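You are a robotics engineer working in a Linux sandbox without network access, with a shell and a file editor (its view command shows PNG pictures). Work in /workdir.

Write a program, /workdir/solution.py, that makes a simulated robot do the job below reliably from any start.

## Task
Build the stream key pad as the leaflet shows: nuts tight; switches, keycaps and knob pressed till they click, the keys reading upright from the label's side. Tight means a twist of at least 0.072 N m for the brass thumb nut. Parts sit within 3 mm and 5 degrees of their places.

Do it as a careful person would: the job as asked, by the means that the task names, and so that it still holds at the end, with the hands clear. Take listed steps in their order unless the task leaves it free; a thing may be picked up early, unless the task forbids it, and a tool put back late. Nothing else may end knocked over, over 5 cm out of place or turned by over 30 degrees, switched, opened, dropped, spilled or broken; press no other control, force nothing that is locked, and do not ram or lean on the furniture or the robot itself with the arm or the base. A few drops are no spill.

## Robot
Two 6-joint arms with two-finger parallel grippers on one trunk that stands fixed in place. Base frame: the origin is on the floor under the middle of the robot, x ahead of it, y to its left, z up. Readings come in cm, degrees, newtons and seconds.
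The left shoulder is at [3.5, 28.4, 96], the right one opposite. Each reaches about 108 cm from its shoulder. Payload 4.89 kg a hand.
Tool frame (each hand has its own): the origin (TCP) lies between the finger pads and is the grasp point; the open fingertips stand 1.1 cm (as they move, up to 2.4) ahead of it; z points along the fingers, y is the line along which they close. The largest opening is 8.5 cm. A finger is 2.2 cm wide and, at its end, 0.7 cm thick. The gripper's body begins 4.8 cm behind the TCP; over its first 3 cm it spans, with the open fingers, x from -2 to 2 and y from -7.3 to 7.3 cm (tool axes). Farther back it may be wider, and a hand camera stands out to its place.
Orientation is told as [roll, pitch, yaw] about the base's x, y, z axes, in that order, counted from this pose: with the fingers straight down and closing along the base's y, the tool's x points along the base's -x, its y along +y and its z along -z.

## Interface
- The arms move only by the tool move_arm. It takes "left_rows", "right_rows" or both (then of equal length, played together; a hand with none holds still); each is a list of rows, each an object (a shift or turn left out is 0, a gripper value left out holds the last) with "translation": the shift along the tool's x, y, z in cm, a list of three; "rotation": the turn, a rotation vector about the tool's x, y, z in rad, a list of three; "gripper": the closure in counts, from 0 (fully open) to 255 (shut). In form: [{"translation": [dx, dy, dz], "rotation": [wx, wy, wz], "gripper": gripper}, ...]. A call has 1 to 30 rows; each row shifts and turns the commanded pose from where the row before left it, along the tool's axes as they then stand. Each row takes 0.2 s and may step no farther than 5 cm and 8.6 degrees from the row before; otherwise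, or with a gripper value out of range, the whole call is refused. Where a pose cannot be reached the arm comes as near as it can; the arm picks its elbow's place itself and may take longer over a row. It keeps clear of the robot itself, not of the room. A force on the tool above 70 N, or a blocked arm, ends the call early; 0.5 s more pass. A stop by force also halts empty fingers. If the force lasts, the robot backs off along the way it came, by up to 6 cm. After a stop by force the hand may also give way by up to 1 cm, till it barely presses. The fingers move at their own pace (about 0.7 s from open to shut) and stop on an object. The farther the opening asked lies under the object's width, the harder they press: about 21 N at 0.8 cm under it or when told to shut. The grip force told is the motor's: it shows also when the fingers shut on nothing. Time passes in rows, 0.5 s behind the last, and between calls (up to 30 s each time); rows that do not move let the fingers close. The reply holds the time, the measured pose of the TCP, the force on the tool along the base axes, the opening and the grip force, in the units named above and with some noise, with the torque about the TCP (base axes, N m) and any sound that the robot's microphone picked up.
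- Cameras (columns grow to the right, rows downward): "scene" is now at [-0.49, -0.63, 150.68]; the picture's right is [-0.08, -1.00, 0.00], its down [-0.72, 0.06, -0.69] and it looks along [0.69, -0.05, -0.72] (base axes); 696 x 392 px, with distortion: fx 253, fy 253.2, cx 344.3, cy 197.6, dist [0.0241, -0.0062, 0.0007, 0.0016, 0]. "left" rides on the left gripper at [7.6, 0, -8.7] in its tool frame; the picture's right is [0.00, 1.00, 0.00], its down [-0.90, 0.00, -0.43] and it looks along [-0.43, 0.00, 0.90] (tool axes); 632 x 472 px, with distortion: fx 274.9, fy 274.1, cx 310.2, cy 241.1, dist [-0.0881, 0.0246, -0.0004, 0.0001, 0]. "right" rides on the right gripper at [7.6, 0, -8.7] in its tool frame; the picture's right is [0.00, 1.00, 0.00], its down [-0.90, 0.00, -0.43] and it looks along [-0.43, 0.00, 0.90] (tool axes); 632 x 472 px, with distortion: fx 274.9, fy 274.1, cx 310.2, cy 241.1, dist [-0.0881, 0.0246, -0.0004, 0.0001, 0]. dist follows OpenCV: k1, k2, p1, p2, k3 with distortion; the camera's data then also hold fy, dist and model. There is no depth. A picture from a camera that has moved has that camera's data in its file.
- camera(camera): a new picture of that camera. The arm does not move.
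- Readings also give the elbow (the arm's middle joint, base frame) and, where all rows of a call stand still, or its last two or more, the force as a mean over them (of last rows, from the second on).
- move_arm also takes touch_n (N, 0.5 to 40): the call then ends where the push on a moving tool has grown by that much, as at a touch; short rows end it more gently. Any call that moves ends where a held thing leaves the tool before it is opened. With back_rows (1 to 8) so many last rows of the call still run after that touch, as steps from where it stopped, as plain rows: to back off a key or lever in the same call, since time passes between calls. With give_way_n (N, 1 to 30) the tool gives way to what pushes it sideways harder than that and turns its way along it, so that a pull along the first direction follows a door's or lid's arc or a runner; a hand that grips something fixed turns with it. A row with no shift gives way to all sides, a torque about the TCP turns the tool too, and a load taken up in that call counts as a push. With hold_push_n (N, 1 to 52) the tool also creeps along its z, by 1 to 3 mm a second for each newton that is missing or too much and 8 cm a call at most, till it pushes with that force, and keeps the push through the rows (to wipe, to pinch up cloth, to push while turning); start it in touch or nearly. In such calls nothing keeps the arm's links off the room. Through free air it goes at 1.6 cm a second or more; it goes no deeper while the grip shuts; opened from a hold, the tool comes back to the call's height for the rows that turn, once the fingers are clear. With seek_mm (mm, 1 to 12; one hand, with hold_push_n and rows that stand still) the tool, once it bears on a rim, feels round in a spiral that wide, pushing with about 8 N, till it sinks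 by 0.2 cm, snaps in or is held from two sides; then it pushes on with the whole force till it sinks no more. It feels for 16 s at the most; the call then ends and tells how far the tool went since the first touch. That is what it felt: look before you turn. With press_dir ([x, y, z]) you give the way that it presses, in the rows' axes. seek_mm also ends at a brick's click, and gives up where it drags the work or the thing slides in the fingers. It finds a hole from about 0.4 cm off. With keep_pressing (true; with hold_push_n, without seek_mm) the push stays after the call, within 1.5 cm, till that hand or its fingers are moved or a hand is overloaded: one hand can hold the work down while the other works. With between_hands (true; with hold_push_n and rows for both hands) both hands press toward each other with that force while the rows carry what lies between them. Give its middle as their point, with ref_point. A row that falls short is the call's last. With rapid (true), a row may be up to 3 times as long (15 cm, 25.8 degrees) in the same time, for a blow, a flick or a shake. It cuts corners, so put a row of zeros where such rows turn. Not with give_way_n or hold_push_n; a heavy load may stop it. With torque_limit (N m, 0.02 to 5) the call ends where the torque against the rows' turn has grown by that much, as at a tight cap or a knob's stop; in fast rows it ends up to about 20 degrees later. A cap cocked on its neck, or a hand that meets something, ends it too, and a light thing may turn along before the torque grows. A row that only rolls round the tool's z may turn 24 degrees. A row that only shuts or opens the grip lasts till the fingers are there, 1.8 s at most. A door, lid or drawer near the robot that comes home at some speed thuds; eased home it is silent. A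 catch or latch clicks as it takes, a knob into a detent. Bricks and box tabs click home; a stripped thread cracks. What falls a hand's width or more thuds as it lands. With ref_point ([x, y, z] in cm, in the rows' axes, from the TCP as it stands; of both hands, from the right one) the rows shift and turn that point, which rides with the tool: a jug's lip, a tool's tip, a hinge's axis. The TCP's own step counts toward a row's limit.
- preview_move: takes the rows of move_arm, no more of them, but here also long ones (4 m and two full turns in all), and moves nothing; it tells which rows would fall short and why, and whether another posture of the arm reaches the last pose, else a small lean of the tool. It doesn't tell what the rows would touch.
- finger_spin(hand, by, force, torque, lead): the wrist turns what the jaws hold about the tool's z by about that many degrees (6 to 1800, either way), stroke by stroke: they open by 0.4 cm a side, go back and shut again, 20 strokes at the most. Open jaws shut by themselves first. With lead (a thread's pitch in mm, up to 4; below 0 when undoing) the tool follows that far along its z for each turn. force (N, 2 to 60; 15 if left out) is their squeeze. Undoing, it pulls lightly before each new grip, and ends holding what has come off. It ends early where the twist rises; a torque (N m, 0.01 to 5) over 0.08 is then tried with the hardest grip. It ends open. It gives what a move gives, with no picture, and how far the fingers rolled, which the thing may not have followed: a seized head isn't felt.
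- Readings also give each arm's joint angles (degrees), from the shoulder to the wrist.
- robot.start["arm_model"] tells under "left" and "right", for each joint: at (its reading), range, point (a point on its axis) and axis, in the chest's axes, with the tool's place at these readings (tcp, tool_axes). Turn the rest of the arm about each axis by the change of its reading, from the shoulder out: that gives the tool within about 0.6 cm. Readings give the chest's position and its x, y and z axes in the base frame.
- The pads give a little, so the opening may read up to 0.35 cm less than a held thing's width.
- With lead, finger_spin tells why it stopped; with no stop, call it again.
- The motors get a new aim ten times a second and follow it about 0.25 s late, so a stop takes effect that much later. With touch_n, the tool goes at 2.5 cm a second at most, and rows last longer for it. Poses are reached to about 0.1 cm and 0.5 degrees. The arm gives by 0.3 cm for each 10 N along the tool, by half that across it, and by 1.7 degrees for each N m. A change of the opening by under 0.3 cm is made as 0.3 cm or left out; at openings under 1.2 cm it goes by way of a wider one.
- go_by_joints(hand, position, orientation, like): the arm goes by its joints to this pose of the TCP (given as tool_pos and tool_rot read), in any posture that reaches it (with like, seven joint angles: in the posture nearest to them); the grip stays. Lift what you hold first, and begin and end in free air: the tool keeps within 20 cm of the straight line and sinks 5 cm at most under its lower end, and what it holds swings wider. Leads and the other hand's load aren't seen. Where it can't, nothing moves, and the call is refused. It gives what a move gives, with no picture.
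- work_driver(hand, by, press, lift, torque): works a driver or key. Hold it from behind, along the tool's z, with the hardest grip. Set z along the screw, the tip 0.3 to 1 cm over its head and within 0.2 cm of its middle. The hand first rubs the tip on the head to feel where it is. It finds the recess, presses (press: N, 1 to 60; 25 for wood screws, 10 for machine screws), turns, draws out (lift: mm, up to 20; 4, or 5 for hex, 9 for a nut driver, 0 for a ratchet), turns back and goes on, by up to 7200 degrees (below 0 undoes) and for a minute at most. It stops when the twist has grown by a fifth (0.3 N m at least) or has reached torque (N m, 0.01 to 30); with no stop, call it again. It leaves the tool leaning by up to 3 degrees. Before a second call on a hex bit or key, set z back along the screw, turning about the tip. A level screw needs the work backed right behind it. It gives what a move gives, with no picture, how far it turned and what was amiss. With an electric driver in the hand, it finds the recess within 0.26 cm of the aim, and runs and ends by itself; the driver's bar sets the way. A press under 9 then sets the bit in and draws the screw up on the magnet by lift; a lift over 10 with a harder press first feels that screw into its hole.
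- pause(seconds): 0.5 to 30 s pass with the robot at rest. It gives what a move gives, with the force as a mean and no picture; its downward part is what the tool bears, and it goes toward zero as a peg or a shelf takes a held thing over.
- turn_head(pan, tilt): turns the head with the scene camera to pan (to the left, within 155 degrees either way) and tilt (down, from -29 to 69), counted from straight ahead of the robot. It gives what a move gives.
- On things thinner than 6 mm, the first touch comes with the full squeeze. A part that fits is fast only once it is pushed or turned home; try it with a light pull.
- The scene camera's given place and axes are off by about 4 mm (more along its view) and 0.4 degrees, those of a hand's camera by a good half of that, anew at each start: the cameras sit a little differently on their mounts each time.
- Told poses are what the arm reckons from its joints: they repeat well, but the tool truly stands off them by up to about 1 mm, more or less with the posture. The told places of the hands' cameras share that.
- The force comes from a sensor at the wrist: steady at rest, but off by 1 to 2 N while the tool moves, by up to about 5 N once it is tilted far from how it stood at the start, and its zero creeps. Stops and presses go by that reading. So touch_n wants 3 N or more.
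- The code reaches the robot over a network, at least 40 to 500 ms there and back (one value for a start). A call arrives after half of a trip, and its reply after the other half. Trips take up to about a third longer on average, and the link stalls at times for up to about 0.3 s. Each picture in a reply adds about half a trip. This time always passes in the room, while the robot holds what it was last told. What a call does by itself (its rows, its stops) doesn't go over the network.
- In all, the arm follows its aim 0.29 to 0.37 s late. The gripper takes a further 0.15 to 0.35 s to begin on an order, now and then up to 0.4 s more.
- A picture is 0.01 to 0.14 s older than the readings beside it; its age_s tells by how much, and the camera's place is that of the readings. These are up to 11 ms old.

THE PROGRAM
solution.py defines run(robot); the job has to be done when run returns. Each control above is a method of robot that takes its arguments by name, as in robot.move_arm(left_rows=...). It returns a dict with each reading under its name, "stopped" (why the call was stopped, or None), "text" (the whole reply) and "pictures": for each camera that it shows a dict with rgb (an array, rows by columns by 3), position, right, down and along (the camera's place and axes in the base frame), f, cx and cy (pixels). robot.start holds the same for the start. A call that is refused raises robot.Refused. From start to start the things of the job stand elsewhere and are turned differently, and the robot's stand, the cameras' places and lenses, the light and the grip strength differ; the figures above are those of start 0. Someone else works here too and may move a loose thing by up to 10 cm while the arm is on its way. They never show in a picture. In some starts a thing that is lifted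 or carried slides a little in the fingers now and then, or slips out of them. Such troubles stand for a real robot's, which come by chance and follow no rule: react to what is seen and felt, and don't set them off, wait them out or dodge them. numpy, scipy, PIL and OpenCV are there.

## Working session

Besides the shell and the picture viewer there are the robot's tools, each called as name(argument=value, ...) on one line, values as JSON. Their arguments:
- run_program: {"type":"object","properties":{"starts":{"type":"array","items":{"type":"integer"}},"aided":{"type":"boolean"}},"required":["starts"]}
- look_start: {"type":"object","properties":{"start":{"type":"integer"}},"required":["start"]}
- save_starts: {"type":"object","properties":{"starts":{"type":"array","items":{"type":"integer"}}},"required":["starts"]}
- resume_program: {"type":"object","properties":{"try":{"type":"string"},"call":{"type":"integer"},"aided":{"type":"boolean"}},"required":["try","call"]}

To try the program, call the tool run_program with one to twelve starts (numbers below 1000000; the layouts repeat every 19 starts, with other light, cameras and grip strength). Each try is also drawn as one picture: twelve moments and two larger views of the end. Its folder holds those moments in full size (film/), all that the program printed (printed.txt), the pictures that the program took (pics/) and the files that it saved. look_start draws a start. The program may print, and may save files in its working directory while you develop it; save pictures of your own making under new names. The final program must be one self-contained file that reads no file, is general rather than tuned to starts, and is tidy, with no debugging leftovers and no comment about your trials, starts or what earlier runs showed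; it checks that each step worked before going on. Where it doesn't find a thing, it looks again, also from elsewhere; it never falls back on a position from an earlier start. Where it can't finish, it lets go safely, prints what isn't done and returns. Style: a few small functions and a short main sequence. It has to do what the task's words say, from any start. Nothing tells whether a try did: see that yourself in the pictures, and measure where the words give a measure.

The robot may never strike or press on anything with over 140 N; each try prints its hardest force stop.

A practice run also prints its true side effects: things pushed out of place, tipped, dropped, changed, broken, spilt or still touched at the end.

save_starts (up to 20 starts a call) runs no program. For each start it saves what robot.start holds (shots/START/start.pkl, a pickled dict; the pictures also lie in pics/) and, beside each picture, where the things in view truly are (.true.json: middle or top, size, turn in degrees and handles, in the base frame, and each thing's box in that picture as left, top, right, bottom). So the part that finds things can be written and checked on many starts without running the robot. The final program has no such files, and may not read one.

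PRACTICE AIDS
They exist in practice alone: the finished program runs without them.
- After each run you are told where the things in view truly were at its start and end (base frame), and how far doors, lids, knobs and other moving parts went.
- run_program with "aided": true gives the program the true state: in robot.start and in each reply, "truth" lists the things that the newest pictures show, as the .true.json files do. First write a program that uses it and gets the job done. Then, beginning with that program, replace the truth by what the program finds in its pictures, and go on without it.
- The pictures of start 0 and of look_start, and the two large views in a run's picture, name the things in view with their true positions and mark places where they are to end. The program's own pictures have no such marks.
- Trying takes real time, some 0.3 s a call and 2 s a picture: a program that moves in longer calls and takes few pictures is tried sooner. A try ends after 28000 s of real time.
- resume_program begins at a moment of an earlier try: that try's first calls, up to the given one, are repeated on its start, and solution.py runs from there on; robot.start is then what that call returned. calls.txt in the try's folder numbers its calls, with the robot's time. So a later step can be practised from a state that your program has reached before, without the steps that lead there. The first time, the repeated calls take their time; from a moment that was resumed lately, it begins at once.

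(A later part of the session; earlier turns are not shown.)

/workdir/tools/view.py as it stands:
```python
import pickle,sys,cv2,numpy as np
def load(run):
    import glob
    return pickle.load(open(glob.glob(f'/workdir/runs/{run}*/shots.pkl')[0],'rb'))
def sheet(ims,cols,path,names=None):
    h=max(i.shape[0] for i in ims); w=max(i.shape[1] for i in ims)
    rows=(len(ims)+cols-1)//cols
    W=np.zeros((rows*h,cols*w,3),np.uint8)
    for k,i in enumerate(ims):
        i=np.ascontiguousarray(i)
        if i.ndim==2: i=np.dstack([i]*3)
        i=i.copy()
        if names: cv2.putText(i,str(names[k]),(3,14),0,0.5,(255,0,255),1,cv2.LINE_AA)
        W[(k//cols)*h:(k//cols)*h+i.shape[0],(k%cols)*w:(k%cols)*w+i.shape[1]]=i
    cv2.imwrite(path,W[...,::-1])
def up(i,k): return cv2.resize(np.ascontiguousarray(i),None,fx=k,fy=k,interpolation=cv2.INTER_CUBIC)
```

```bash
cd /workdir && cat src/d_find.py src/e_hand.py src/f_look.py
```

```text
# ---------------------------------------------------------------- finding things in pictures

COLOURS = {  # ranges of hue (degrees), saturation and brightness
    'red': ((-12, 16), (0.46, 1), (40, 999)), 'pink': ((-28, -2), (0.2, 0.5), (100, 999)),
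    'blue': ((205, 240), (0.36, 1), (50, 999)), 'green': ((100, 170), (0.18, 1), (40, 999)),
    'yellow': ((36, 62), (0.5, 1), (50, 999)), 'brass': ((24, 46), (0.5, 1), (25, 999)),
    'wood': ((24, 46), (0.17, 0.46), (80, 999)), 'grey': ((-60, 300), (0, 0.16), (80, 999)),
    'dark': ((-60, 300), (0, 0.46), (1, 82)),
}
CELL = 0.2
GRID = level_grid(pose((81, -4, 73.1)), 33, 48, CELL)


def hsv(rgb):
    h, s, v = cv2.split(cv2.cvtColor(np.maximum(rgb, 0).astype(np.float32), cv2.COLOR_RGB2HSV))
    return (h + 60) % 360 - 60, s, v


def coloured(rgb, colour):
    return np.all([(low <= c) & (c <= high) for c, (low, high) in zip(hsv(rgb), COLOURS[colour])], 0)


def mosaic(views):
    """The table from above, black where unseen. A cell takes one of its darker colours, which drops the glare."""
    layers = []
    for view in views:
        pixels, ray = view.project(GRID), view.pose[:3, 3] - GRID
        seen = view.shows(pixels) & (norm(ray[..., :2], axis=2) < 1.4 * ray[..., 2])
        layers.append(np.where(seen[..., None], view.sample(pixels).clip(1), np.nan))
    count = np.isfinite(layers).sum(0)
    return np.where(count > 1, np.take_along_axis(np.sort(layers, 0), count[None] // 3, 0)[0], 0)


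def opened(mask, size):
    """A mask without what is thinner than `size` cells."""
    return cv2.morphologyEx(mask.astype(np.uint8), cv2.MORPH_OPEN, np.ones((size, size))) > 0


def footprint(points, margin=0.0):
    """The cells of the grid under some points' convex hull."""
    cells = (np.asarray(points)[:, :2] - GRID[0, 0, :2]) / (CELL, -CELL)
    mask = cv2.fillConvexPoly(np.zeros(GRID.shape[:2], np.uint8), cv2.convexHull(cells.round().astype(np.int32)), 1)
    return cv2.distanceTransform(1 - mask, cv2.DIST_L2, 3) * CELL <= margin


def patches(mask):
    """The connected patches of a mask, largest first, each as its rows and columns."""
    count, labels = cv2.connectedComponents(mask.astype(np.uint8))
    order = np.argsort(-np.bincount(labels.ravel())[1:]) + 1
    return [np.nonzero(labels == k) for k in order[:60]]


def find_board(picture, views):
    cells = max(patches(opened(coloured(picture, 'wood'), 5)), key=lambda cells: (GRID[cells][:, 0] > 66).sum())
    centre, size, yaw = cv2.minAreaRect(GRID[cells][:, :2].astype(np.float32))
    T, share = fit(SHAPES['kit board'], pose((*centre, BOARD), wrap(yaw, 90) - 90), views, PLANAR)
    if share < 0.25:
        raise Failed('the kit board is not in view')
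    return T


def find_bystanders(picture, around):
    """The cells covered by large things, such as the leaflet, in the area around the kit."""
    level = (40 * np.log(picture.mean(2) + 10)).astype(np.uint8)
    busy = (cv2.absdiff(level, cv2.medianBlur(level, 21)) > 3) | ~(coloured(picture, 'grey') | coloured(picture, 'wood'))
    large = np.zeros(busy.shape, np.uint8)
    for cells in patches(cv2.dilate((busy & around).astype(np.uint8), np.ones((3, 3)))):
        large[cells] = len(cells[0]) * CELL ** 2 > 25
    return cv2.morphologyEx(large, cv2.MORPH_CLOSE, cv2.getStructuringElement(cv2.MORPH_ELLIPSE, (31, 31))) > 0


def find_strip(mask):
    """The pose of the strip as large as a layer that best matches a mask, and how well (1 at best)."""
    x, y = np.meshgrid(np.arange(-50, 51) * CELL, np.arange(50, -51, -1) * CELL)
    best = -1, None
    for yaw in range(0, 180, 3):
        u, v, _ = np.abs(apply(pose(yaw=-yaw), np.stack([x, y, 0 * x], -1))).transpose(2, 0, 1)
        inside, beside = (u < 8.4) & (v < 2.3), (u < 8.4) & (v > 2.9) & (v < 4.1)
        score = cv2.filter2D(mask.astype(np.float32), -1, inside / inside.sum() - 0.6 * beside / beside.sum())
        best = max(best, (score.max(), pose(GRID.reshape(-1, 3)[score.argmax()], yaw)), key=lambda b: b[0])
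    return best[1], best[0]


def levelled(kind, T, share, views):
    """Takes a part as lying level where that explains the pictures about as well as a slight tilt."""
    level = fit(SHAPES[kind], pose(T[:3, 3], yaw_of(T)), views, LEVEL, (3, 2, 1.5, 1.5))
    return level if tilt_of(T) < 14 and level[1] > share - 0.1 else (T, share)


def fit_long(kind, guesses, views):
    """The pose of the base or a layer from rough ones that may be turned end for end, and its share on edges."""
    fits = [fit(SHAPES[kind], fit(SHAPES[kind], T @ pose(yaw=yaw), views, LEVEL, (12, 9, 6))[0], views, FREE)
            for T, yaw in product(guesses, (0, 180))]
    return levelled(kind, *max(fits, key=lambda f: f[1]), views)


def has_label(T, view):
    """Whether the white label shows on the front of a base at T."""
    pixels = view.project(level_grid(T @ pose((0, -2.78, 0.82), roll=90), 7.5, 0.2, 0.1))
    if view.shows(pixels).mean() < 0.7:
        raise Failed("the base's side is hidden")
    grey = np.where(view.shows(pixels).all(0), view.sample(pixels).min(2).mean(0), np.nan)
    return np.nanmedian(grey[40:111]) - np.nanmedian(np.r_[grey[:25], grey[-25:]]) > 22


class Patch:
    """A view's colours around a small part: label 1 for the part's own colour and 2 for black."""

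    def __init__(self, part, view, at):
        self.view, self.kind = view, part.kind
        reach = int(2.4 * view.focal[0] / norm(view.pose[:3, 3] - at))
        self.corner = view.project(at).round() - reach
        pixels = self.corner + np.dstack(np.meshgrid(*2 * [np.arange(2 * reach + 1)]))
        rgb, self.shown = view.sample(pixels), view.shows(pixels)
        dark, own = coloured(rgb, 'dark') & self.shown, coloured(rgb, part.colour) & self.shown
        self.body = self.middle_patch(own | dark if part.kind == 'switch' else own)
        if part.kind == 'knob':
            self.labels, self.sure = np.where(dark, 2, 1), np.zeros_like(own)
        else:
            self.sure = self.body & own if part.kind == 'switch' else self.body
            self.labels = np.where(self.sure, 1, 2 * dark)

    @staticmethod
    def middle_patch(mask):
        """The filled outline of the patch in the middle of a mask."""
        mask = cv2.morphologyEx(mask.astype(np.uint8), cv2.MORPH_CLOSE, np.ones((3, 3)))
        mask = cv2.morphologyEx(mask, cv2.MORPH_OPEN, cv2.getStructuringElement(cv2.MORPH_ELLIPSE, (5, 5)))
        found, filled = [np.c_[p[::-1]] for p in patches(mask)], np.zeros_like(mask)
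        if found:
            nearest = max(found, key=lambda p: np.exp(-25 * norm(p / len(mask) - 0.5, axis=1) ** 2).sum())
            cv2.fillConvexPoly(filled, cv2.convexHull(nearest.astype(np.int32)), 1)
        return filled > 0

    def ray(self):
        middle = self.corner + np.mean(np.nonzero(self.body), 1)[::-1]
        return self.view.pose[:3, 3], self.view.pose[:3, :3] @ self.view.rays(middle)[0]

    def overlap(self, T):
        shape, drawn, eye = SHAPES[self.kind], np.zeros(self.labels.shape, np.uint8), (inv(T) @ self.view.pose)[2, 3]
        pieces = zip(shape.solids + list(shape.rims), (2, 1) if self.kind == 'knob' else (1, 1, 2 - (self.kind == 'nut'), 2))
        for piece, label in sorted(pieces, key=lambda p: -abs(p[0][:, 2].mean() - eye)):
            pixels = (self.view.project(apply(T, piece)) - self.corner) * 8
            cv2.fillConvexPoly(drawn, cv2.convexHull(pixels.astype(np.int32)), label, shift=3)
        return np.count_nonzero(drawn & self.labels) / (np.count_nonzero((drawn | self.sure) * self.shown) + 1)


def orientations(kind):
    """Ways that a small part may be turned, about 15 degrees apart."""
    k = np.arange(160)
    ups = zip(np.degrees(np.arccos(1 - k / 79.5)), 137.5 * k)
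    spins = range(0, 90, 15) if SYMMETRY[kind] else [0]
    return [pose(yaw=way, pitch=tilt) @ pose(yaw=spin) for tilt, way in ups for spin in spins]


def read_legend(colour, T, views):
    """For a keycap turned by 0, 90, 180 and 270 degrees from T: how well its word reads upright (1 at best)."""
    word = np.zeros((61, 133), np.float32)
    cv2.polylines(word, [np.reshape(s, (-1, 2)) * (1, -1) + (66, 30) for s in LEGENDS[colour]], False, 1, 7)
    word = cv2.GaussianBlur(word, (0, 0), 4)[::3, ::3] * (-1 if colour == 'yellow' else 1)
    scores = []
    for view in views:
        eye = (inv(T) @ view.pose)[:3, 3]
        if eye[2] > 0.5 * norm(eye):
            top = view.sample(view.project(level_grid(T @ pose((0, 0, 0.95)), 0.81, 0.81, 0.03)))[..., 1]
            scores.append([cv2.matchTemplate(np.rot90(top, -k)[11:-11].copy(), word, cv2.TM_CCOEFF_NORMED).max() for k in range(4)])
    return np.mean(scores, 0) if scores else np.full(4, 0.5)


def nudged(T, score):
    """A pose shifted step by step for as long as its score grows."""
    for step in (0.3, 0.2, 0.1):
        for axis in np.eye(3):
            T = max((pose(axis * d) @ T for d in (0, step, -step)), key=score)
    return T


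def triangulate(part, at, views):
    """The middle of a small part near a place, with the patches that show it."""
    for _ in range(2):
        marks = [m for m in (Patch(part, view, at) for view in views) if m.body.any()]
        if len(marks) < 2:
            return at, []
        across = [(np.eye(3) - np.outer(d, d), eye) for eye, d in (m.ray() for m in marks)]
        centre = np.linalg.solve(sum(a for a, _ in across), sum(a @ eye for a, eye in across))
        if norm(centre - at) > 4.5:
            return at, []
        at = centre
    return at, marks


def fit_small(part, at, views):
    """The pose of a small part near a place, however it lies, and how well it matches (1 at best)."""
    centre, marks = triangulate(part, at, views)
    if not marks:
        return pose(at), 0.0
    middle, guesses = 0.47 * corners(part.kind)[:, 2].max(), []

    def overlap(T):
        return np.mean([m.overlap(T) for m in marks])

    def score(T, share):
        legend = read_legend(part.colour, T, views).max() if part.kind == 'keycap' else 0.5
        return (share + overlap(T)) / 2 + 0.2 * (legend - 0.5)

    for _ in range(2):
        ranked = sorted((pose(centre) @ R @ pose((0, 0, -middle)) for R in orientations(part.kind)), key=overlap, reverse=True)
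        chosen = ranked[:5] + [next(T for T in ranked if low <= tilt_of(T) < low + 30) for low in range(0, 180, 30)]
        guesses += [nudged(T, overlap) for T in chosen + [next(T for T in ranked if tilt_of(T) < 1)]]
        centre = apply(max(guesses, key=overlap), (0, 0, middle))
    turn = 0.2 if SYMMETRY[part.kind] else FIXED
    fits = [fit(SHAPES[part.kind], T, views, FREE[:5] + (turn,), (4, 4, 3, 3, 2, 1.5)) for T in guesses]
    T, share = levelled(part.kind, *max(fits, key=lambda f: score(*f)), views)
    if part.kind == 'keycap':
        T = T @ pose(yaw=90 * read_legend(part.colour, T, views).argmax())
    return T, score(T, share)


def identify(part, at, views):
    """The pose of a small part, if it is this one that lies near a place and not one of the others."""
    T, score = fit_small(part, at, views)
    rivals = (other for other in [NUTS[0], KNOB] + SWITCHES + KEYCAPS if other[:2] != part[:2])
    if score > 0.82 or score > 0.5 and all(fit_small(other, at, views)[1] < score for other in rivals):
        return T


# ---------------------------------------------------------------- moving a hand

def downward(at, yaw=0.0, lean=0.0):
    """A tool pose with the camera looking towards `yaw`; a positive lean swings the fingers that way."""
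    return pose(at, yaw, -lean) @ DOWN


def raised(T, height):
    return pose((0, 0, height)) @ T


def backed(T, distance):
    return T @ pose((0, 0, -distance))


def swing_and_yaw(T):
    """Splits a tool's orientation into the lean of its fingers (a rotation vector) and a turn about the vertical."""
    axis = np.cross([0, 0, -1], T[:3, 2])
    swing = axis * np.arctan2(norm(axis), -T[2, 2]) / (norm(axis) + 1e-12)
    return swing, yaw_of(twist(np.r_[0, 0, 0, -swing]) @ T @ DOWN)


class Hand:
    """One arm. Its poses are told in the frame in which its own calibrated camera sees the table."""

    def __init__(self, robot, side):
        self.robot, self.side, self.reply = robot, side, robot.start
        self.inward = 1 if side == 'right' else -1
        self.shoulder = np.array([6.0, -42.0 * self.inward, 96.0])
        self.mount_error, self.gain, self.offset = np.eye(4), np.ones(3), np.zeros(3)
        self.calibrated = False
        self.lag = np.eye(4)  # from the measured pose to the commanded one
        self.hold = None

    def reading(self, name):
        return self.reply[f'{self.side}_{name}']

    @property
    def pose(self):
        roll, pitch, yaw = self.reading('tool_rot')
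        return pose(self.offset + self.reading('tool_pos'), yaw, pitch, roll) @ DOWN

    @property
    def opening(self):
        return self.reading('gripper_width')

    def posture(self, T):
        """For a tool pose: the arm's heading, its spare reach, the last joint's angle and the wrist's height."""
        wrist = T[:3, 3] - 24.2 * T[:3, 2] - self.shoulder
        heading = np.arctan2(wrist[1], wrist[0]) - self.inward * np.arcsin(min(1, 13.4 / norm(wrist[:2])))
        ahead = np.array([np.cos(heading), np.sin(heading), 0])
        link = np.cross(T[:3, 2], [-ahead[1], ahead[0], 0])
        link /= norm(link)
        end = wrist - 10 * link
        roll = np.degrees(np.arctan2(link @ T[:3, 1], -link @ T[:3, 0]))
        return np.degrees(heading), 81.7 - np.hypot(end @ ahead, end[2]), roll, min(end[2], wrist[2]) + self.shoulder[2]

    def reaches(self, T, spare=0.7):
        _, slack, roll, height = self.posture(T)
        return slack > spare and abs(roll) < 166 and height > 80.5

    def path(self, start, end, step):
        """Poses from start to end; the hand turns the way round that its last joint allows."""
        ends = []
        for T in (start, end):
            swing, yaw = swing_and_yaw(T)
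            heading = self.posture(T)[0]
            ends.append(np.r_[T[:3, 3], swing, heading + wrap(yaw - heading)])
        d = ends[1] - ends[0]
        count = int(max(norm(d[:3]) / step, np.hypot(np.degrees(norm(d[3:6])), d[6]) / 7.6)) + 1
        return [twist(a) @ downward((0, 0, 0), a[6]) for a in np.linspace(*ends, count + 1)[1:]]

    def call(self, name, **arguments):
        try:
            self.reply, self.lag = getattr(self.robot, name)(**arguments), np.eye(4)
        except self.robot.Refused as refusal:
            raise Failed(f'the robot refused {name}: {refusal}') from refusal
        if self.hold and self.reading('finger_force') < 1:
            part, self.hold = self.hold.part, None
            raise Failed(f'the {title(part)} has slipped out of the fingers')
        return self.reply

    def rows(self, rows, **options):
        return self.call('move_arm', **{f'{self.side}_rows': rows}, **options)

    def play(self, target, step, opening, options):
        poses = [self.pose @ self.lag]
        poses += self.path(poses[0], target, step)
        steps = [untwist(inv(a) @ b) for a, b in zip(poses, poses[1:])]
        rows = [{'translation': d[:3].tolist(), 'rotation': d[3:].tolist()} for d in steps] + [{}]
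        if opening is not None and not self.hold:
            rows[0]['gripper'] = counts(opening)
        for chunk in np.array_split(rows, (len(rows) + 29) // 30):
            if self.rows(list(chunk), **options)['stopped']:
                return self.reply['stopped']

    def move(self, target, step=4.8, opening=None, **options):
        """Goes to a pose, in rows of `step` cm. Returns True if a touch ended the move."""
        for _ in range(3):
            stop = self.play(target, step, opening, options)
            miss = untwist(inv(self.pose) @ target)
            if stop and 'held thing' not in stop:
                if 'touch_n' in options:
                    return True
                raise Failed(f'the {self.side} arm stopped: {stop}')
            if not stop and norm(miss[:3]) < 0.35 and norm(miss[3:]) < 0.04:
                self.lag = twist(0.6 * miss)
                return False
        raise Failed(f'the {self.side} arm fell short')

    def rise(self, height=HOVER):
        if self.pose[2, 3] < height - 0.5:
            self.move(raised(self.pose, height - self.pose[2, 3]), step=2)

    def set_opening(self, opening):
        lag = self.lag
        self.rows([{'gripper': counts(opening)}])
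        self.lag = lag

    def look(self):
        picture = self.robot.camera(camera=self.side)['pictures'][self.side]
        view = View(picture, self.opening, self.mount_error, self.gain)
        self.offset = view.tool[:3, 3] - self.reading('tool_pos')
        return view


def counts(opening):
    return int(np.clip(round(255 * (1 - opening / 8.5)), 0, 255))


# ---------------------------------------------------------------- where to look from

def park(hand):
    hand.rise(86)
    hand.move(downward((48, -42 * hand.inward, 96)))


def calibrate(hand, shift):
    """Finds how the hand's camera sits on its mount by viewing the kit board from many sides."""
    middle, views = shift + (73, -5 * hand.inward, BOARD), []
    for yaw, lean, height in ((-120, 0, 8), (-80, 20, 13), (-40, -15, 7), (0, 25, 14), (0, -10, 11), (40, 15, 7),
                              (80, -15, 13), (120, 10, 8)):
        hand.move(backed(downward(middle, hand.inward * (20 - yaw), lean), height), opening=8.5)
        views.append(hand.look())
    hand.mount_error = align_fingers(views, solve_mount(views, middle))
    hand.gain, hand.calibrated = white_balance(views, middle), True


def overviews(hand, shift):
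    if not hand.calibrated:
        calibrate(hand, shift)
    views = []
    for x, y, lean in ((64, 10, 0), (84, 4, 15), (86, 18, 15), (84, 34, 15), (64, 32, 0)):
        hand.move(downward(shift + (x, -y * hand.inward, 96), 0, lean), opening=8.5)
        views.append(hand.look())
    return views


def viewpoint(hand, at, height, yaw):
    """A tool pose that points at a place from `height` above it, leaning outwards no more than it must."""
    heading = hand.posture(downward(at))[0]
    for lean in range(0, 50, 5):
        T = pose(at, heading, -lean) @ downward((0, 0, 0), yaw - heading)
        T = backed(T, height / np.cos(np.radians(lean)))
        if hand.reaches(T):
            return T
    raise Failed(f'the {hand.side} hand cannot look at {np.round(at)}')


def close_views(hand, at, height, opening):
    heading, views = hand.posture(downward(at))[0], []
    turns = (-70, 0, 70) if hand.posture(hand.pose)[2] > 0 else (70, 0, -70)
    for turn in turns:
        hand.move(viewpoint(hand, at, height, heading + turn), opening=opening)
        views.append(hand.look())
    return views
```

```bash
cd /workdir && cat src/g_bench.py src/h_plan.py; cat tools/trace.py tools/mk.sh tools/resume.py tools/lg.sh tools/seg.sh tools/at.py
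```

```text
# ---------------------------------------------------------------- what lies where

def solid_part(kind, T):
    """An obstacle: a function that tells how far points stay from the boxes around a part's solids."""
    into, boxes = inv(T), [((s.min(0) + s.max(0)) / 2, np.ptp(s, axis=0) / 2) for s in SHAPES[kind].solids]
    return lambda points: np.min([(np.abs(apply(into, points) - middle) - half).max(-1) for middle, half in boxes], 0)


def solid_cells(mask, top):
    """An obstacle that stands on some cells of the grid and reaches up to `top`."""
    outside, inside = (cv2.distanceTransform(m.astype(np.uint8), cv2.DIST_L2, 3) * CELL for m in (~mask, mask))

    def distance(points):
        cells = ((points[..., 1::-1] - GRID[0, 0, 1::-1]) / (-CELL, CELL)).round().astype(int).clip(0, np.array(mask.shape) - 1)
        return np.maximum((outside - inside)[cells[..., 0], cells[..., 1]], points[..., 2] - top)
    return distance


def clearance(points, obstacles):
    return np.min([distance(points) for distance in obstacles], 0)


class Bench:
    """What is known of the table: a picture from above, the kit board, the loose long parts and the pad."""

    def __init__(self, robot):
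        self.hands = [Hand(robot, 'left'), Hand(robot, 'right')]
        self.picture = self.board = self.bystanders = self.pad = self.working = None
        self.mounted, self.loose, self.homes, self.set_aside = [], {}, {}, []
        self.grasps = {}  # for each part, the tool poses at which it has been taken
        self.ready = False  # whether the pad is known to stand where the hands can work on it

    def take(self, hand):
        """Gives the table to one hand."""
        if self.working not in (hand, None):
            park(self.working)
        self.working = hand
        return hand

    def top(self):
        return [part for part in [BASE] + self.mounted if is_long(part)][-1]

    def seat(self, part, turn=0):
        return self.pad @ pose(part.seat, turn)

    def assembly(self):
        return {part: self.seat(part) for part in [BASE] + self.mounted}

    def survey(self, attempt):
        """Looks the whole table over, each attempt from other places."""
        shift = pose(yaw=100 * attempt)[:3, 1] * min(attempt, 3)
        hands = sorted(self.hands[::-1], key=lambda hand: hand is not self.working)
        views = [view for hand in hands for view in overviews(self.take(hand), shift)]
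        self.picture, self.set_aside = mosaic(views), []
        self.board = find_board(self.picture, views)
        self.loose = {part: self.find_long(part, (0.5, 1.5, 2.8), views) for part in LAYERS if part not in self.mounted}
        if not self.shows_pad(views):
            top, self.ready = self.top(), False
            self.pad = self.find_long(top, [top.seat[2]], views) @ inv(pose(top.seat))
        kit = self.covered(1.5) | footprint(apply(self.board, corners('kit board')), 2.0)
        self.bystanders = find_bystanders(self.picture, self.table(-15) & ~kit) & ~kit

    def shows_pad(self, views):
        if self.pad is None:
            return False
        if any(norm(T[:2, 3] - self.pad[:2, 3]) < 5 for T in self.loose.values()):
            return True
        seen, share = fit(Shape(SHAPES['base'].solids[:1]), self.pad, views, PLANAR)
        return share > 0.3 and norm(seen - self.pad) < 0.5

    def find_long(self, part, heights, views):
        weight = np.where(footprint(apply(self.board, corners('kit board'))), 1, 0.6)
        T, score = find_strip(coloured(self.picture, part.colour) * weight)
        if score < 0.45:
            raise Failed(f'the {part.kind} is not in view')
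        return fit_long(part.kind, [raised(T, BOARD + height - T[2, 3]) for height in heights], views)[0]

    def table(self, front):
        """The cells in view that lie behind a line along the kit board."""
        return self.picture.any(2) & (apply(inv(self.board), GRID)[..., 1] > front)

    def covered(self, margin):
        placed = {**self.assembly(), **self.loose}
        return np.any([footprint(apply(T, corners(part.kind)), margin) for part, T in placed.items()], 0)

    def erase(self, part, T):
        """Forgets a part that has been taken up."""
        self.picture[footprint(apply(T, corners(part.kind)), 1.5)] = WOOD
        self.loose.pop(part, None)

    def clutter(self):
        """The cells on which small things lie."""
        rim = ~footprint(apply(self.board, rectangle(57, 23, 0)))
        plain = coloured(self.picture, 'wood') | coloured(self.picture, 'grey') & rim
        rails = np.any([footprint(apply(self.board, rail), 0.5) for rail in SHAPES['rails'].solids], 0)
        return opened(self.table(-20.5) & ~(plain | rails | self.covered(1.3) | self.bystanders), 4)

    def obstacles(self, part=None, T=None):
        """All that stands on the table and the board, but for one part at T."""
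        clutter, placed = self.clutter(), {**({} if part == BASE else self.assembly()), **self.loose}
        if T is not None:
            clutter &= ~footprint(apply(T, corners(part.kind)), 1.3)
        return [solid_part('rails', self.board), solid_cells(self.bystanders, TABLE + 6), solid_cells(clutter, BOARD + 1.7)] + [
            solid_part(other.kind, at) for other, at in placed.items() if other != part]

    def ground(self):
        return [solid_part('kit board', self.board), lambda points: points[..., 2] - TABLE]

    def places(self, part):
        """Where a small part may lie, the likeliest place first."""
        own, dark, ranked = coloured(self.picture, part.colour), coloured(self.picture, 'dark'), []
        on_pad = opened(own & ~dark & footprint(apply(self.pad, corners('base')), 1.3), 4)
        for cells in patches(self.clutter()) + patches(on_pad):
            at, area = GRID[cells].mean(0), len(cells[0]) * CELL ** 2
            share = min(own[cells].mean(), 0.5) + 0.2 * (part.kind == 'switch') * dark[cells].mean()
            doubt = 0.02 * (area + self.ground()[0](at)) + 0.3 * on_pad[cells].mean() + 0.2 * (area < 1.2)
            if share > 0.08 and area < 14:
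                ranked.append((doubt - share + 0.002 * (part.kind == 'nut') * self.picture[cells][:, 0].mean(), *at))
        return self.set_aside + [np.array(entry[1:]) for entry in sorted(ranked)[:5]]


# ---------------------------------------------------------------- choosing grasps and places

Grasp = namedtuple('Grasp', 'cost tool opening turn')  # turn: the part's yaw on its goal; None if it has to be set down first
Hold = namedtuple('Hold', 'part grip turn')  # grip: the part's pose in the tool frame


def strain(hand, tool):
    """How awkward a pose is for an arm."""
    _, slack, roll, _ = hand.posture(tool)
    return (roll / 120) ** 2 + max(0, 2 - slack) if hand.reaches(tool) else np.inf


def closed_on(kind, middle, less):
    """The tool pose of a grip whose fingers point at `middle`, `less` short of the usual depth."""
    return middle @ pose((0, 0, GRIPS[kind].depth - less - fingertip(GRIPS[kind].width)))


def direct_grasps(hand, part, T, goal):
    """Grasps from which a part goes straight to its goal, with the fingers closing across the pad."""
    period = SYMMETRY[part.kind] or 20
    ways = product((0, 1.5, -1.5, 3, -3), (0, 10, -10, 20, -20), (0, 0.15, 0.28)) if is_long(part) else [(0, 0, 0)]
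    for (shift, lean, less), side in product(ways, range(0, 360, min(period, 180))):
        grip = closed_on(part.kind, downward((shift, 0, GRIPS[part.kind].middle), side, lean), less)
        for turn in range(0, 360, period):
            if part.kind == 'nut' or (turn + side) % 180 == 0:
                end = goal @ pose(yaw=turn) @ grip
                cost = abs(shift) * (1 + (part == BASE)) + abs(lean) / 8 + 15 * less + max(strain(hand, raised(end, h)) for h in (0, 4))
                yield cost, T @ grip, turn


def loose_grasps(part, T):
    """Grasps from which a small part is set down upright, or as nearly so as can be."""
    middle = apply(T, (0, 0, GRIPS[part.kind].middle))
    for side in range(0, 360, SYMMETRY[part.kind] and 90 or 20):
        across = (T @ pose(yaw=side))[:3, 1]
        slant, yaw = np.degrees(np.arcsin(abs(across[2]))), np.degrees(np.arctan2(-across[0], across[1]))
        for lean, less in product(range(-45, 31, 15), (-0.3, 0, 0.25, 0.5) if slant < 46 else ()):
            tool = closed_on(part.kind, downward(middle, yaw, lean), less)
            crooked = np.degrees(np.arccos(np.clip(-tool[:3, 2] @ T[:3, 2], -1, 1)))
            left = tilt_of(upright_lean(inv(tool) @ T) @ inv(tool) @ T)
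            yield 10 + (slant + left) / 4 + (crooked + abs(lean)) / 30 + 4 * abs(less + 0.1), tool, None


def upright_lean(grip):
    """The tool's orientation, at yaw 0, that holds a part most nearly upright."""
    return min((downward((0, 0, 0), 0, lean) for lean in range(-50, 31, 5)), key=lambda R: tilt_of(R @ grip))


def choose_grasp(bench, hand, part, T, goal):
    """The cheapest grasp that the arm reaches and that keeps the fingers off everything else."""
    width, obstacles = GRIPS[part.kind].width, bench.obstacles(part, T) + bench.ground()
    options = [*direct_grasps(hand, part, T, goal), *(() if is_long(part) else loose_grasps(part, T))]
    options = [(cost + max(strain(hand, tool), strain(hand, backed(tool, 5)))
                + 3 * sum(norm(tool - tried) < 0.6 for tried in bench.grasps.get(part, [])), tool, turn) for cost, tool, turn in options]
    hands = {gap: np.r_[hand_points(width + 2 * gap), hand_points(width)[::3]] for gap in (0.7, 0.4, 0.2)}
    best = Grasp(200, None, None, None)
    for cost, tool, turn in sorted(options, key=lambda option: option[0]):
        for gap, points in hands.items():
            if cost + 3 * (0.7 - gap) < best.cost:
                overlap = max(0, -clearance(apply(tool, points), obstacles).min() - 0.02)
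                best = min(best, Grasp(cost + 3 * (0.7 - gap) + 150 * overlap, tool, width + 2 * gap, turn), key=lambda g: g.cost)
    if best.tool is None:
        raise Failed(f'there is no way to grasp the {title(part)}')
    return best


def spare_reach(hand, points):
    return min(hand.posture(downward(at))[1] for at in np.reshape(points, (-1, 3)))


def hand_for(bench, at, goal):
    """The hand that reaches a place best; one that also reaches the goal comes first."""
    def merit(hand):
        spare = spare_reach(hand, [*at[:2], HOVER])
        return spare + 100 * (min(spare, spare_reach(hand, [*goal[:2, 3], HOVER])) > 1.5)
    return bench.take(max(bench.hands, key=merit))


def free_spots(bench, obstacles, half_x, half_y, yaws):
    """Poses on the kit board at which a rectangle stays clear of the edges and of all things, each with its room."""
    area = level_grid(pose((0, 0, 0.3)), half_x, half_y, 0.5).reshape(-1, 3)
    for at, yaw in product(level_grid(bench.board, 27, 12, 1.5).reshape(-1, 3), yaws):
        room = room_at(bench, obstacles, apply(pose(at, yaw), area))
        if room > 0:
            yield pose(at, yaw), room


def room_at(bench, obstacles, points):
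    edge = ((30, 15) - np.abs(apply(inv(bench.board), points)[:, :2])).min()
    return min(edge, clearance(points, obstacles).min()) if edge > 0 else edge


def pad_cost(bench, obstacles, T):
    """How badly a pose of the pad suits the work: too far for a hand, too crowded or too near the board's edge."""
    left, right = (spare_reach(hand, apply(T, [(x, 0, HOVER - BOARD) for x in STUDS])) for hand in bench.hands)
    body, sides = (level_grid(T @ pose((0, 0, z)), x, y, 0.7).reshape(-1, 3) for x, y, z in ((8.4, 2.8, 0.3), (4.9, 4.2, 0.9)))
    crowding = max(0, 0.8 - room_at(bench, obstacles, body)) + max(0, -clearance(sides, obstacles).min())
    return 20 * crowding + 100 * (left < 2) + 15 * (right < 2) + 50 * (tilt_of(T) > 2)


def better_pad_pose(bench):
    """Where the pad should be moved to, or None if it may stay."""
    obstacles = bench.obstacles(BASE)
    cost = pad_cost(bench, obstacles, bench.pad)
    if cost < 12:
        return None
    spots = [T for T, room in free_spots(bench, obstacles, 9, 3.5, range(0, 180, 15))]
    costs = [pad_cost(bench, obstacles, T) + 0.1 * norm(T[:3, 3] - bench.pad[:3, 3]) + abs(wrap(yaw_of(T) - yaw_of(bench.pad), 180)) / 60
             + sum(0.5 * max(0, 7 - spare_reach(hand, apply(T, [(x, 0, 7) for x in STUDS]))) for hand in bench.hands)
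             + 2 * max(0, 2.5 - room_at(bench, obstacles, apply(T, corners('base')))) for T in spots]
    return spots[np.argmin(costs)] if spots and min(costs) < cost else None


def resting_poses(bench, hand):
    """Tool poses that lay the held long part down, best first: back where it was, else on a free spot."""
    part, grip, _ = hand.hold
    yield from (bench.homes[part] @ pose(yaw=yaw) @ inv(grip) for yaw in (0, 180))
    spots = free_spots(bench, bench.obstacles(part), 9, 3.5, range(0, 360, 30))
    yield from (T @ inv(grip) for T, room in sorted(spots, key=lambda spot: -spot[1]))


def standing_poses(bench, hand):
    """Tool poses that stand the held small part on a free spot from which it can be taken to its seat, best first."""
    part, grip, _ = hand.hold
    seat, lean, options = bench.seat(part)[:3, 3] + (0, 0, 4), upright_lean(grip), []
    turns = [pose(yaw=yaw) @ lean for yaw in range(0, 360, 15)]
    turns = [pose(-np.r_[(R @ grip)[:2, 3], apply(R @ grip, corners(part.kind))[:, 2].min()]) @ R for R in turns]
    for spot, room in free_spots(bench, bench.obstacles(), 1, 1, [0]):
        at = spot[:3, 3] + (0, 0, 4)
        onward = max(spare_reach(other, [at, seat]) for other in bench.hands)
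        options.append((3 * max(0, 4 - room) + 10 * max(0, 4 - onward) + max(0, 4 - spare_reach(hand, at)) + 0.05 * norm(at - seat), spot))
    for _, spot in sorted(options, key=lambda option: option[0]):
        yield min((spot @ R for R in turns), key=lambda tool: strain(hand, tool) + strain(hand, raised(tool, 5)))


def tool_over(bench, hand, part, height):
    """The handiest tool pose that points down at a part's seat from a height above it."""
    turns = range(0, 360, 20 if part.kind == 'nut' else 180)
    return min((bench.seat(part) @ downward((0, 0, height), turn) for turn in turns), key=lambda tool: strain(hand, raised(tool, 2)))


# ---- development tracing (not part of the final program)
import pickle as _pk, time as _tm
_LOG, _SHOTS = [], []
K = np.array([1, 1, 1, 57.3, 57.3, 57.3])
def log(*a):
    _LOG.append(' '.join(f'{x:.2f}' if isinstance(x, (float, np.floating)) else str(np.round(x, 2).tolist()) if isinstance(x, np.ndarray) else str(x) for x in a))
def sh(T):
    return f'{np.round(T[:3,3],2).tolist()} y{yaw_of(T):.1f} t{tilt_of(T):.1f}'
_N = [0]
class _Robot:
    def __init__(s, r): s._r = r; s.start = r.start; s.Refused = r.Refused
    def __getattr__(s, n):
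        def f(**k):
            r = getattr(s._r, n)(**k); _N[0] += 1
            if n == 'camera':
                _LOG.append(f'  #{_N[0]} shot {len(_SHOTS)}')
                return r
            h = k.get('hand') or ('left' if 'left_rows' in k else 'right')
            known = ('clock', 'left_', 'right_', 'chest', 'head pan', 'left joints', 'right joints')
            extra = ' / '.join(l for l in r['text'].split('\n') if not l.startswith(known)).replace('the force on the tool changed by as much as was asked; the commanded pose now lies on the row\'s line, as far along as the tool got', 'touch')
            o = {a: b for a, b in k.items() if not a.endswith('rows') and a != 'hand'}
            if 'clock' in r:
                _LOG.append(f"  #{_N[0]} {r['clock']} {h[0]} {'' if n == 'move_arm' else n}{o or ''} {r[h+'_tool_pos']} {r[h+'_tool_rot']} F{r[h+'_contact_force']} Tz{r[h+'_wrist_torque'][2]} w{r[h+'_gripper_width']} {r[h+'_finger_force']} {extra}".replace(', ', ','))
            return r
        return f
_look = Hand.look
def _traced_look(self):
    pic = {}
    cam = self.robot.camera
    def grab(**k):
        r = cam(**k); pic.update(r['pictures'][self.side]); pic['truth'] = r.get('truth'); return r
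    self.robot.__dict__['camera'] = grab
    try: v = _look(self)
    finally: del self.robot.__dict__['camera']
    v.index = len(_SHOTS)
    _SHOTS.append(dict(pic={k: x for k, x in pic.items() if k != 'rgb'}, call=_N[0], side=self.side, opening=self.opening, err=self.mount_error.copy(), gain=self.gain.copy(), fits=[],
                       png=cv2.imencode('.jpg', pic['rgb'], [cv2.IMWRITE_JPEG_QUALITY, 97, cv2.IMWRITE_JPEG_SAMPLING_FACTOR, cv2.IMWRITE_JPEG_SAMPLING_FACTOR_444])[1].tobytes()))
    return v
Hand.look = _traced_look
_fit = fit
def fit(shape, T, views, *a, **k):
    T1, q = _fit(shape, T, views, *a, **k)
    name = [n for n, s in SHAPES.items() if s is shape]
    for v in views:
        if hasattr(v, 'index'): f = _SHOTS[v.index]['fits']; f.append((name[0] if name else tuple(shape), T1, q)); del f[:-2]
    return T1, q
_fit_small = fit_small
def fit_small(part, at, views):
    T, q = _fit_small(part, at, views)
    log('  small', title(part), sh(T), q)
    if q > 0.6:
        for v in views: _SHOTS[v.index]['fits'] = [(part.kind, T, q)]
    return T, q
DEV_SECURE = lambda part: part.kind in ('switch', 'keycap', 'knob')
_STATES = []
_persist = persist
def persist(bench, step, part):
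    if bench.picture is not None:
        st = {k: v for k, v in bench.__dict__.items() if k not in ('hands', 'working')}
        st['picture'] = bench.picture.clip(0, 255).round().astype(np.uint8)
        for k in ('loose', 'homes', 'grasps'): st[k] = {tuple(p): v for p, v in st[k].items()}
        st['mounted'] = [tuple(p) for p in st['mounted']]
        hs = [{k: h.__dict__[k] for k in ('mount_error', 'gain', 'offset', 'calibrated')} for h in bench.hands]
        _STATES.append(dict(call=_N[0], step=STEPS.index((step, part)), state=_pk.dumps((st, hs, bench.hands.index(bench.working)))))
    log('STEP', STEPS.index((step, part)), title(part), 'call', _N[0], 'clock', bench.working.reply['clock'] if bench.working else 0)
    return _persist(bench, step, part)
_run = run
def run(robot):
    t = _tm.time()
    try: _run(_Robot(robot))
    except Exception:
        import traceback; _LOG.append(traceback.format_exc()); print(traceback.format_exc()[-600:])
    finally:
        _LOG.append(f'real {_tm.time() - t:.0f}')
        open('log.txt', 'w').write('\n'.join(_LOG) + '\n'); _pk.dump(_SHOTS, open('shots.pkl', 'wb')); _pk.dump(_STATES, open('states.pkl', 'wb'))
#!/bin/bash
# solution.py with tracing; an optional experiment file replaces run()
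cd /workdir
cat src/[a-y]_*.py $1 tools/trace.py > solution.py
python3 -c "import solution"
# resume.py run step [last] [extra.py]: builds a solution.py that goes on from the start of a step of an earlier try
import sys,pickle,zlib,base64,subprocess
run,step=sys.argv[1],int(sys.argv[2]); last=int(sys.argv[3]) if len(sys.argv)>3 else 99
s=[s for s in pickle.load(open(f'/workdir/runs/{run}/states.pkl','rb')) if s['step']==step][0]
extra=open(sys.argv[4]).read() if len(sys.argv)>4 else ''
open('/workdir/scratch/exp.py','w').write(f'''

import zlib, base64, pickle
def run(robot):
    bench = Bench(robot)
    st, hs, w = pickle.loads(zlib.decompress(base64.b64decode({base64.b64encode(zlib.compress(s['state']))!r})))
    for k in ('loose', 'homes', 'grasps'): st[k] = {{Part(*p): v for p, v in st[k].items()}}
    st['mounted'] = [Part(*p) for p in st['mounted']]; st['picture'] = st['picture'].astype(np.float32)
    bench.__dict__.update(st); bench.working = bench.hands[w]
    for h, d in zip(bench.hands, hs): h.__dict__.update(d)
    try:
        for step, part in STEPS[{step}:{last}+1]:
            persist(bench, step, part)
        print('done')
    except Failed as trouble:
        print('not done', trouble)
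    park(bench.working)
'''+extra)
subprocess.run(['/workdir/tools/mk.sh','scratch/exp.py']); print('resume',run,'at call',s['call'])
#!/bin/bash
# lg.sh run [from] [count]: the log without the per-call lines
grep -n -v '^  #' /workdir/runs/$1*/log.txt | sed 's/, /,/g; s/-0\.0\([],]\)/0\1/g; s/0\.0\([],]\)/0\1/g' | tail -n +${2:-1} | head -${3:-60} | cut -c1-170
#!/bin/bash
# seg.sh run pattern nth count
f=$(ls -d /workdir/runs/$1*)/log.txt
n=$(grep -n -E "$2" $f | sed -n "$(($3+1))p" | cut -d: -f1)
tail -n +$n $f | grep -v ' shot ' | head -$4 | sed "s/the commanded pose is now the measured one//; s/stopped in row/row/; s/'//g; s/, /,/g" | cut -c1-${5:-175}
# at.py zoom box cols run:pattern:nth:back ...   shows the shot(s) taken before the nth log line that matches
exec(open('/workdir/tools/dev.py').read())
import re
def shot_before(run, pat, nth, back=0):
    L=open(glob.glob(f'/workdir/runs/{run}*/log.txt')[0]).read().split('\n'); last=None; n=0
    for l in L:
        m=re.match(r'  #\d+ shot (\d+)',l)
        if m: last=int(m[1])
        elif re.search(pat,l):
            if n==nth: return last-back
            n+=1
_C={}
def view_of(run,i):
    if run not in _C: _C.clear(); _C[run]=load(run)
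    s=_C[run][i]; p=dict(s['pic']); p['rgb']=cv2.imdecode(np.frombuffer(s['png'],np.uint8),1)
    v=View(p,s['opening'],s['err'],s['gain']); v.info=s; v.pic=p
    v.fits=[(SHAPES[n] if isinstance(n,str) else Shape(*n),T,q) for n,T,q in s['fits']]; return v
if sys.argv[0].endswith('at.py'):
    k=float(sys.argv[1]); box=tuple(int(a) for a in sys.argv[2].split(',')); ims=[]; names=[]
    for a in sys.argv[4:]:
        run,pat,nth,back=a.split(':'); i=shot_before(run,pat,int(nth),int(back)); v=view_of(run,i)
        ims.append(shot(v,k,box,last=1,fits=not os.environ.get('NOFIT'))); names.append(f'{run[-2:]} #{i}')
    sheet(ims,int(sys.argv[3]),'/workdir/scratch/a.png',names)
```

```bash
cd /workdir && cat tools/dev.py; ls runs | tail -20; tools/lg.sh 013_start63 1 90
```

```text
import sys,glob,json,time; sys.path.insert(0,'/workdir/tools')
from view import *
for _f in sorted(glob.glob('/workdir/src/*.py')): exec(compile(open(_f).read(),_f,'exec'))
np.set_printoptions(precision=3,suppress=True,linewidth=170)
def draw(view, items, k=5, h=None, mask=False):
    uv=np.concatenate([view.project(apply(T,outline(s,T,view)[0])) for s,T in items])
    ok=view.shows(uv); H,W=view.rgb.shape[:2]
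    if h=='all': lo=np.array([0,0]); hi=np.array([W,H])
    elif h: c=uv.mean(0).astype(int); lo=np.clip(c-h,0,[W-10,H-10]); hi=np.maximum(c+h,lo+10)
    else: lo=np.clip(uv.min(0).astype(int)-10,0,[W-10,H-10]); hi=np.maximum(uv.max(0).astype(int)+10,lo+10)
    rgb=view.rgb.clip(0,255).astype(np.uint8).copy()
    if mask: rgb[(view.hidden-cv2.erode(view.hidden,np.ones((3,3))))>0]=(255,0,255)
    im=up(rgb[lo[1]:hi[1],lo[0]:hi[0]],k)
    for u in (uv[ok]-lo+0.5)*k-0.5: cv2.circle(im,tuple(np.round(u).astype(int)),1 if k>2 else 0,(0,255,255),-1)
    return im[::-1,::-1]
def show(T): return f'{T[:3,3]} yaw {yaw_of(T):.2f} tilt {tilt_of(T):.2f}'
def views(run):
    out=[]
    for s in load(run):
        p=dict(s['pic']); p['rgb']=cv2.imdecode(np.frombuffer(s['png'],np.uint8),1)
        v=View(p,s['opening'],s['err'],s.get('gain',1)); v.info=s; v.pic=p
        v.fits=[(SHAPES[n] if isinstance(n,str) else Shape(*n),T,q) for n,T,q in s['fits']]; out.append(v)
    return out
def shot(v,k=1,box=None,fits=True,last=None):
    rgb=v.rgb.clip(0,255).astype(np.uint8); x0,y0,x1,y1=box or (0,0,632,472); im=up(rgb[y0:y1,x0:x1],k) if k!=1 else rgb[y0:y1,x0:x1].copy()
    for s,T,q in (v.fits[-last:] if last else v.fits) if fits else []:
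        uv=v.project(apply(T,outline(s,T,v)[0])); uv=uv[v.shows(uv)]
        for u in (uv-[x0,y0]+0.5)*k-0.5: cv2.circle(im,tuple(np.round(u).astype(int)),1 if k>2 else 0,(0,255,255),-1)
    return im[::-1,::-1]
import pickle,os
GAIN=pickle.load(open('/workdir/scratch/gain.pkl','rb')) if os.path.exists('/workdir/scratch/gain.pkl') else {}
def tagged(run, want=None):
    out={}
    for s in load(run):
        if 'tag' not in s or (want and not want(s['tag'])): continue
        p=dict(s['pic']); p['rgb']=cv2.imdecode(np.frombuffer(s['png'],np.uint8),1)
        v=View(p,s['opening'],s['err'],GAIN.get((run,s['side']),1)); v.info=s; v.pic=p; v.fits=[]; out.setdefault(s['tag'],[]).append(v)
    return {k:(v if k in('cal','over') else v[-3:]) for k,v in out.items()}
RUNS=[d.split('/')[-1] for d in sorted(glob.glob('/workdir/runs/010_*'))]
def things(vs):
    out={}
    for v in vs:
        for t in v.pic['truth'] or []:
            if 'size' in t: out[(t['name'],tuple(t['centre']))]=t
    return list(out.values())

KIND={'nut':'nut','knob':'knob','keycap':'keycap','pad switch':'switch','foam':'foam','circuit':'circuit board','switch plate':'plate','base':'base'}
def kind(n): return [v for k,v in KIND.items() if k in n][0] if any(k in n for k in KIND) else None
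def truth_for(tag,vs):
    name=tag if 'nut' not in tag else 'brass thumb nut'
    aim=np.mean([v.tool[:3,3]+v.tool[:3,2]*(73.3-v.tool[2,3])/v.tool[2,2] for v in vs],0)
    return min([t for t in things(vs) if t['name']==name],key=lambda t:norm(np.array(t['centre'])-aim)),aim
def tpose(t): return pose((*t['centre'][:2],t['foot_top_z'][0]),t['yaw'])
010_start36
011_start38
011_start39
011_start40
011_start42
011_start49
011_start53
012_start38
013_start57
013_start58
013_start59
013_start60
013_start61
013_start62
013_start63
013_start65
013_start67
013_start68
013_start70
013_start72
3:STEP 0 foam call 2 clock 0
65:pad [73.5,1.9,72.57] y33.0 t0.0 0.95
72:  long foam [83.58,20.37,73.44] y-89.4 t0.0 0.89
73:grasp foam left [83.58,20.37,73.44] y-89.4 t0.0 cost 0.68 open 6.16 turn 0 [0,0,2.11,0,0,0]
84:track [-0.03,0,0.05,0,0,-0.08] 0.88 z 72.62
87:held [0.11,0.02,0.15,-0.02,-0.4,-0.09] 0.94 3.60
90:down [-0.06,0.02,-0.41,-0.08,-0.1,0.05]
98:sits foam [0.02,0.02,0.14,2.84,-0.15,0.09] 0.90 0.90 
99:STEP 1 circuit board call 90 clock 159.20
106:  long circuit board [75.59,20.25,73.45] y-89.5 t0.0 0.88
107:grasp circuit board left [75.59,20.25,73.45] y-89.5 t0.0 cost 0.68 open 6.16 turn 0 [0,0,1.86,0,0,0]
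118:track [0.01,-0.02,-0.01,0,0,0.02] 0.94 z 72.61
121:held [-0.01,0.02,0.03,-0.04,0.14,-0.11] 0.96 4.80
124:down [-0.01,-0.05,-0.35,0.14,0.04,0.07]
132:sits circuit board [-0.11,-0.01,0.14,1.05,-0.19,0.04] 0.73 0.73 
133:STEP 2 plate call 117 clock 201.90
140:  long plate [67.59,20.11,73.44] y-89.4 t0.0 0.95
141:grasp plate left [67.59,20.11,73.44] y-89.4 t0.0 cost 0.66 open 6.20 turn 0 [0,0,2.1,0,0,0]
152:track [-0.11,0,0.1,0,0,0.02] 0.78 z 72.71
155:held [-0.01,0.01,0.04,-0.04,-0.08,-0.14] 1.00 4.80
158:down [0,-0.08,0.08,0.14,-0.08,-0.15]
166:sits plate [0.04,-0.02,-0.05,-0.09,-0.11,0.2] 0.84 0.84 
167:STEP 3 nut call 144 clock 245.10
176:  small nut [87.31,-29.88,73.1] y0.0 t0.0 0.00
183:  small nut [83.04,-12.45,72.75] y51.7 t0.0 0.96
184:grasp nut right [83.04,-12.45,72.75] y51.7 t0.0 cost 0.01 open 3.25 turn 20 [0,0,2.65,0,0,-40]
195:track [-0.1,-0.13,0.06,0,0,0.81] 0.72 z 72.77
198:held [0.02,0,0,0,-0.91,0] 0.90 1.89
201:down [0.02,0.04,-0.53,-0.2,0,-0.16]
203:TROUBLE the nut is not between the fingers
232:track [-0.03,-0.02,0,0,0,-0.1] 0.73 z 72.77
233:sits nut [0.11,-0.03,-0.18,0,0,0.1] 0.24 0.00 
240:  small nut [85.26,-22.93,72.73] y-174.1 t0.0 0.93
241:grasp nut right [85.26,-22.93,72.73] y-174.1 t0.0 cost 0.01 open 3.25 turn 160 [0,0,2.65,0,0,180.01]
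252:track [0.01,0,0.01,0,0,0.06] 0.71 z 72.78
255:held [-0.02,0,0,0,-0.81,0] 0.92 1.89
258:down [0,0.02,-0.55,0.1,0,0.01]
260:TROUBLE the nut is not between the fingers
289:track [-0.01,0.04,0.01,0,0,-0.26] 0.75 z 72.79
290:sits nut [0.11,-0.05,-0.17,0,0,0.26] 0.20 0.00 
297:  small nut [65.35,-4.28,73.62] y-170.8 t0.0 0.75
298:  small knob [68.3,-1.37,74.06] y-69.9 t64.8 1.76
305:  small nut [65.37,-23.92,73.03] y42.5 t84.1 0.42
314:  small nut [60.08,9.98,72.12] y-171.7 t0.0 0.63
315:  small knob [60.31,9.8,73.1] y0.0 t0.0 0.00
316:  small red switch [60.31,9.8,73.1] y0.0 t0.0 0.00
317:  small blue switch [60.31,9.8,73.1] y0.0 t0.0 0.00
318:  small yellow switch [60.07,9.98,72.74] y-32.6 t0.0 0.68
327:  small nut [65.34,-4.28,73.61] y-169.0 t0.0 0.77
328:  small knob [68.43,-3.03,73.57] y-84.9 t15.7 0.53
329:  small red switch [67.09,-3.76,73.49] y157.8 t131.1 0.39
330:  small blue switch [67.09,-3.76,73.49] y157.8 t131.1 0.39
331:  small yellow switch [65.44,-4.22,73.98] y-114.2 t0.0 0.47
332:  small red keycap [66.02,-4.19,73.1] y0.0 t0.0 0.00
333:  small blue keycap [66.02,-4.19,73.1] y0.0 t0.0 0.00
334:  small yellow keycap [65.5,-3.94,74.97] y-11.9 t94.1 0.58
335:grasp nut right [65.34,-4.28,73.61] y-169.0 t0.0 cost 0.01 open 3.25 turn 140 [0,0,2.65,0,0,-160.01]
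346:track [0.01,0.01,-0.03,0,0,0.14] 0.71 z 72.76
349:held [0.05,0,0,0,-0.77,0] 0.49 1.79
352:down [0.07,-0.01,-0.17,0.1,0,-0.15]
354:TROUBLE the nut is not between the fingers
383:track [-0.05,0.03,0.04,0,0,-0.31] 0.75 z 72.80
384:sits nut [0.14,-0.04,-0.22,0,0,0.31] 0.22 0.00 
393:  small nut [62.12,-0.06,73.51] y46.3 t88.6 0.85
394:grasp nut left [62.12,-0.06,73.51] y46.3 t88.6 cost 19.89 open 2.25 turn None [-1.75,0,1.92,-88.09,0.13,156.83]
398:TROUBLE something is in the way of the nut
427:track [0.09,-0.24,-0.01,0,0,2.07] 0.68 z 72.79
428:sits nut [-0.19,0.68,0.09,0,0,-2.07] 0.24 0.00 
437:  small nut [62.12,-0.06,73.5] y80.7 t89.7 0.88
438:grasp nut left [62.12,-0.06,73.5] y80.7 t89.7 cost 21.64 open 3.25 turn None [-1.98,0.01,1.39,-109.09,0.24,142.94]
442:TROUBLE something is in the way of the nut
445:real 1491
```

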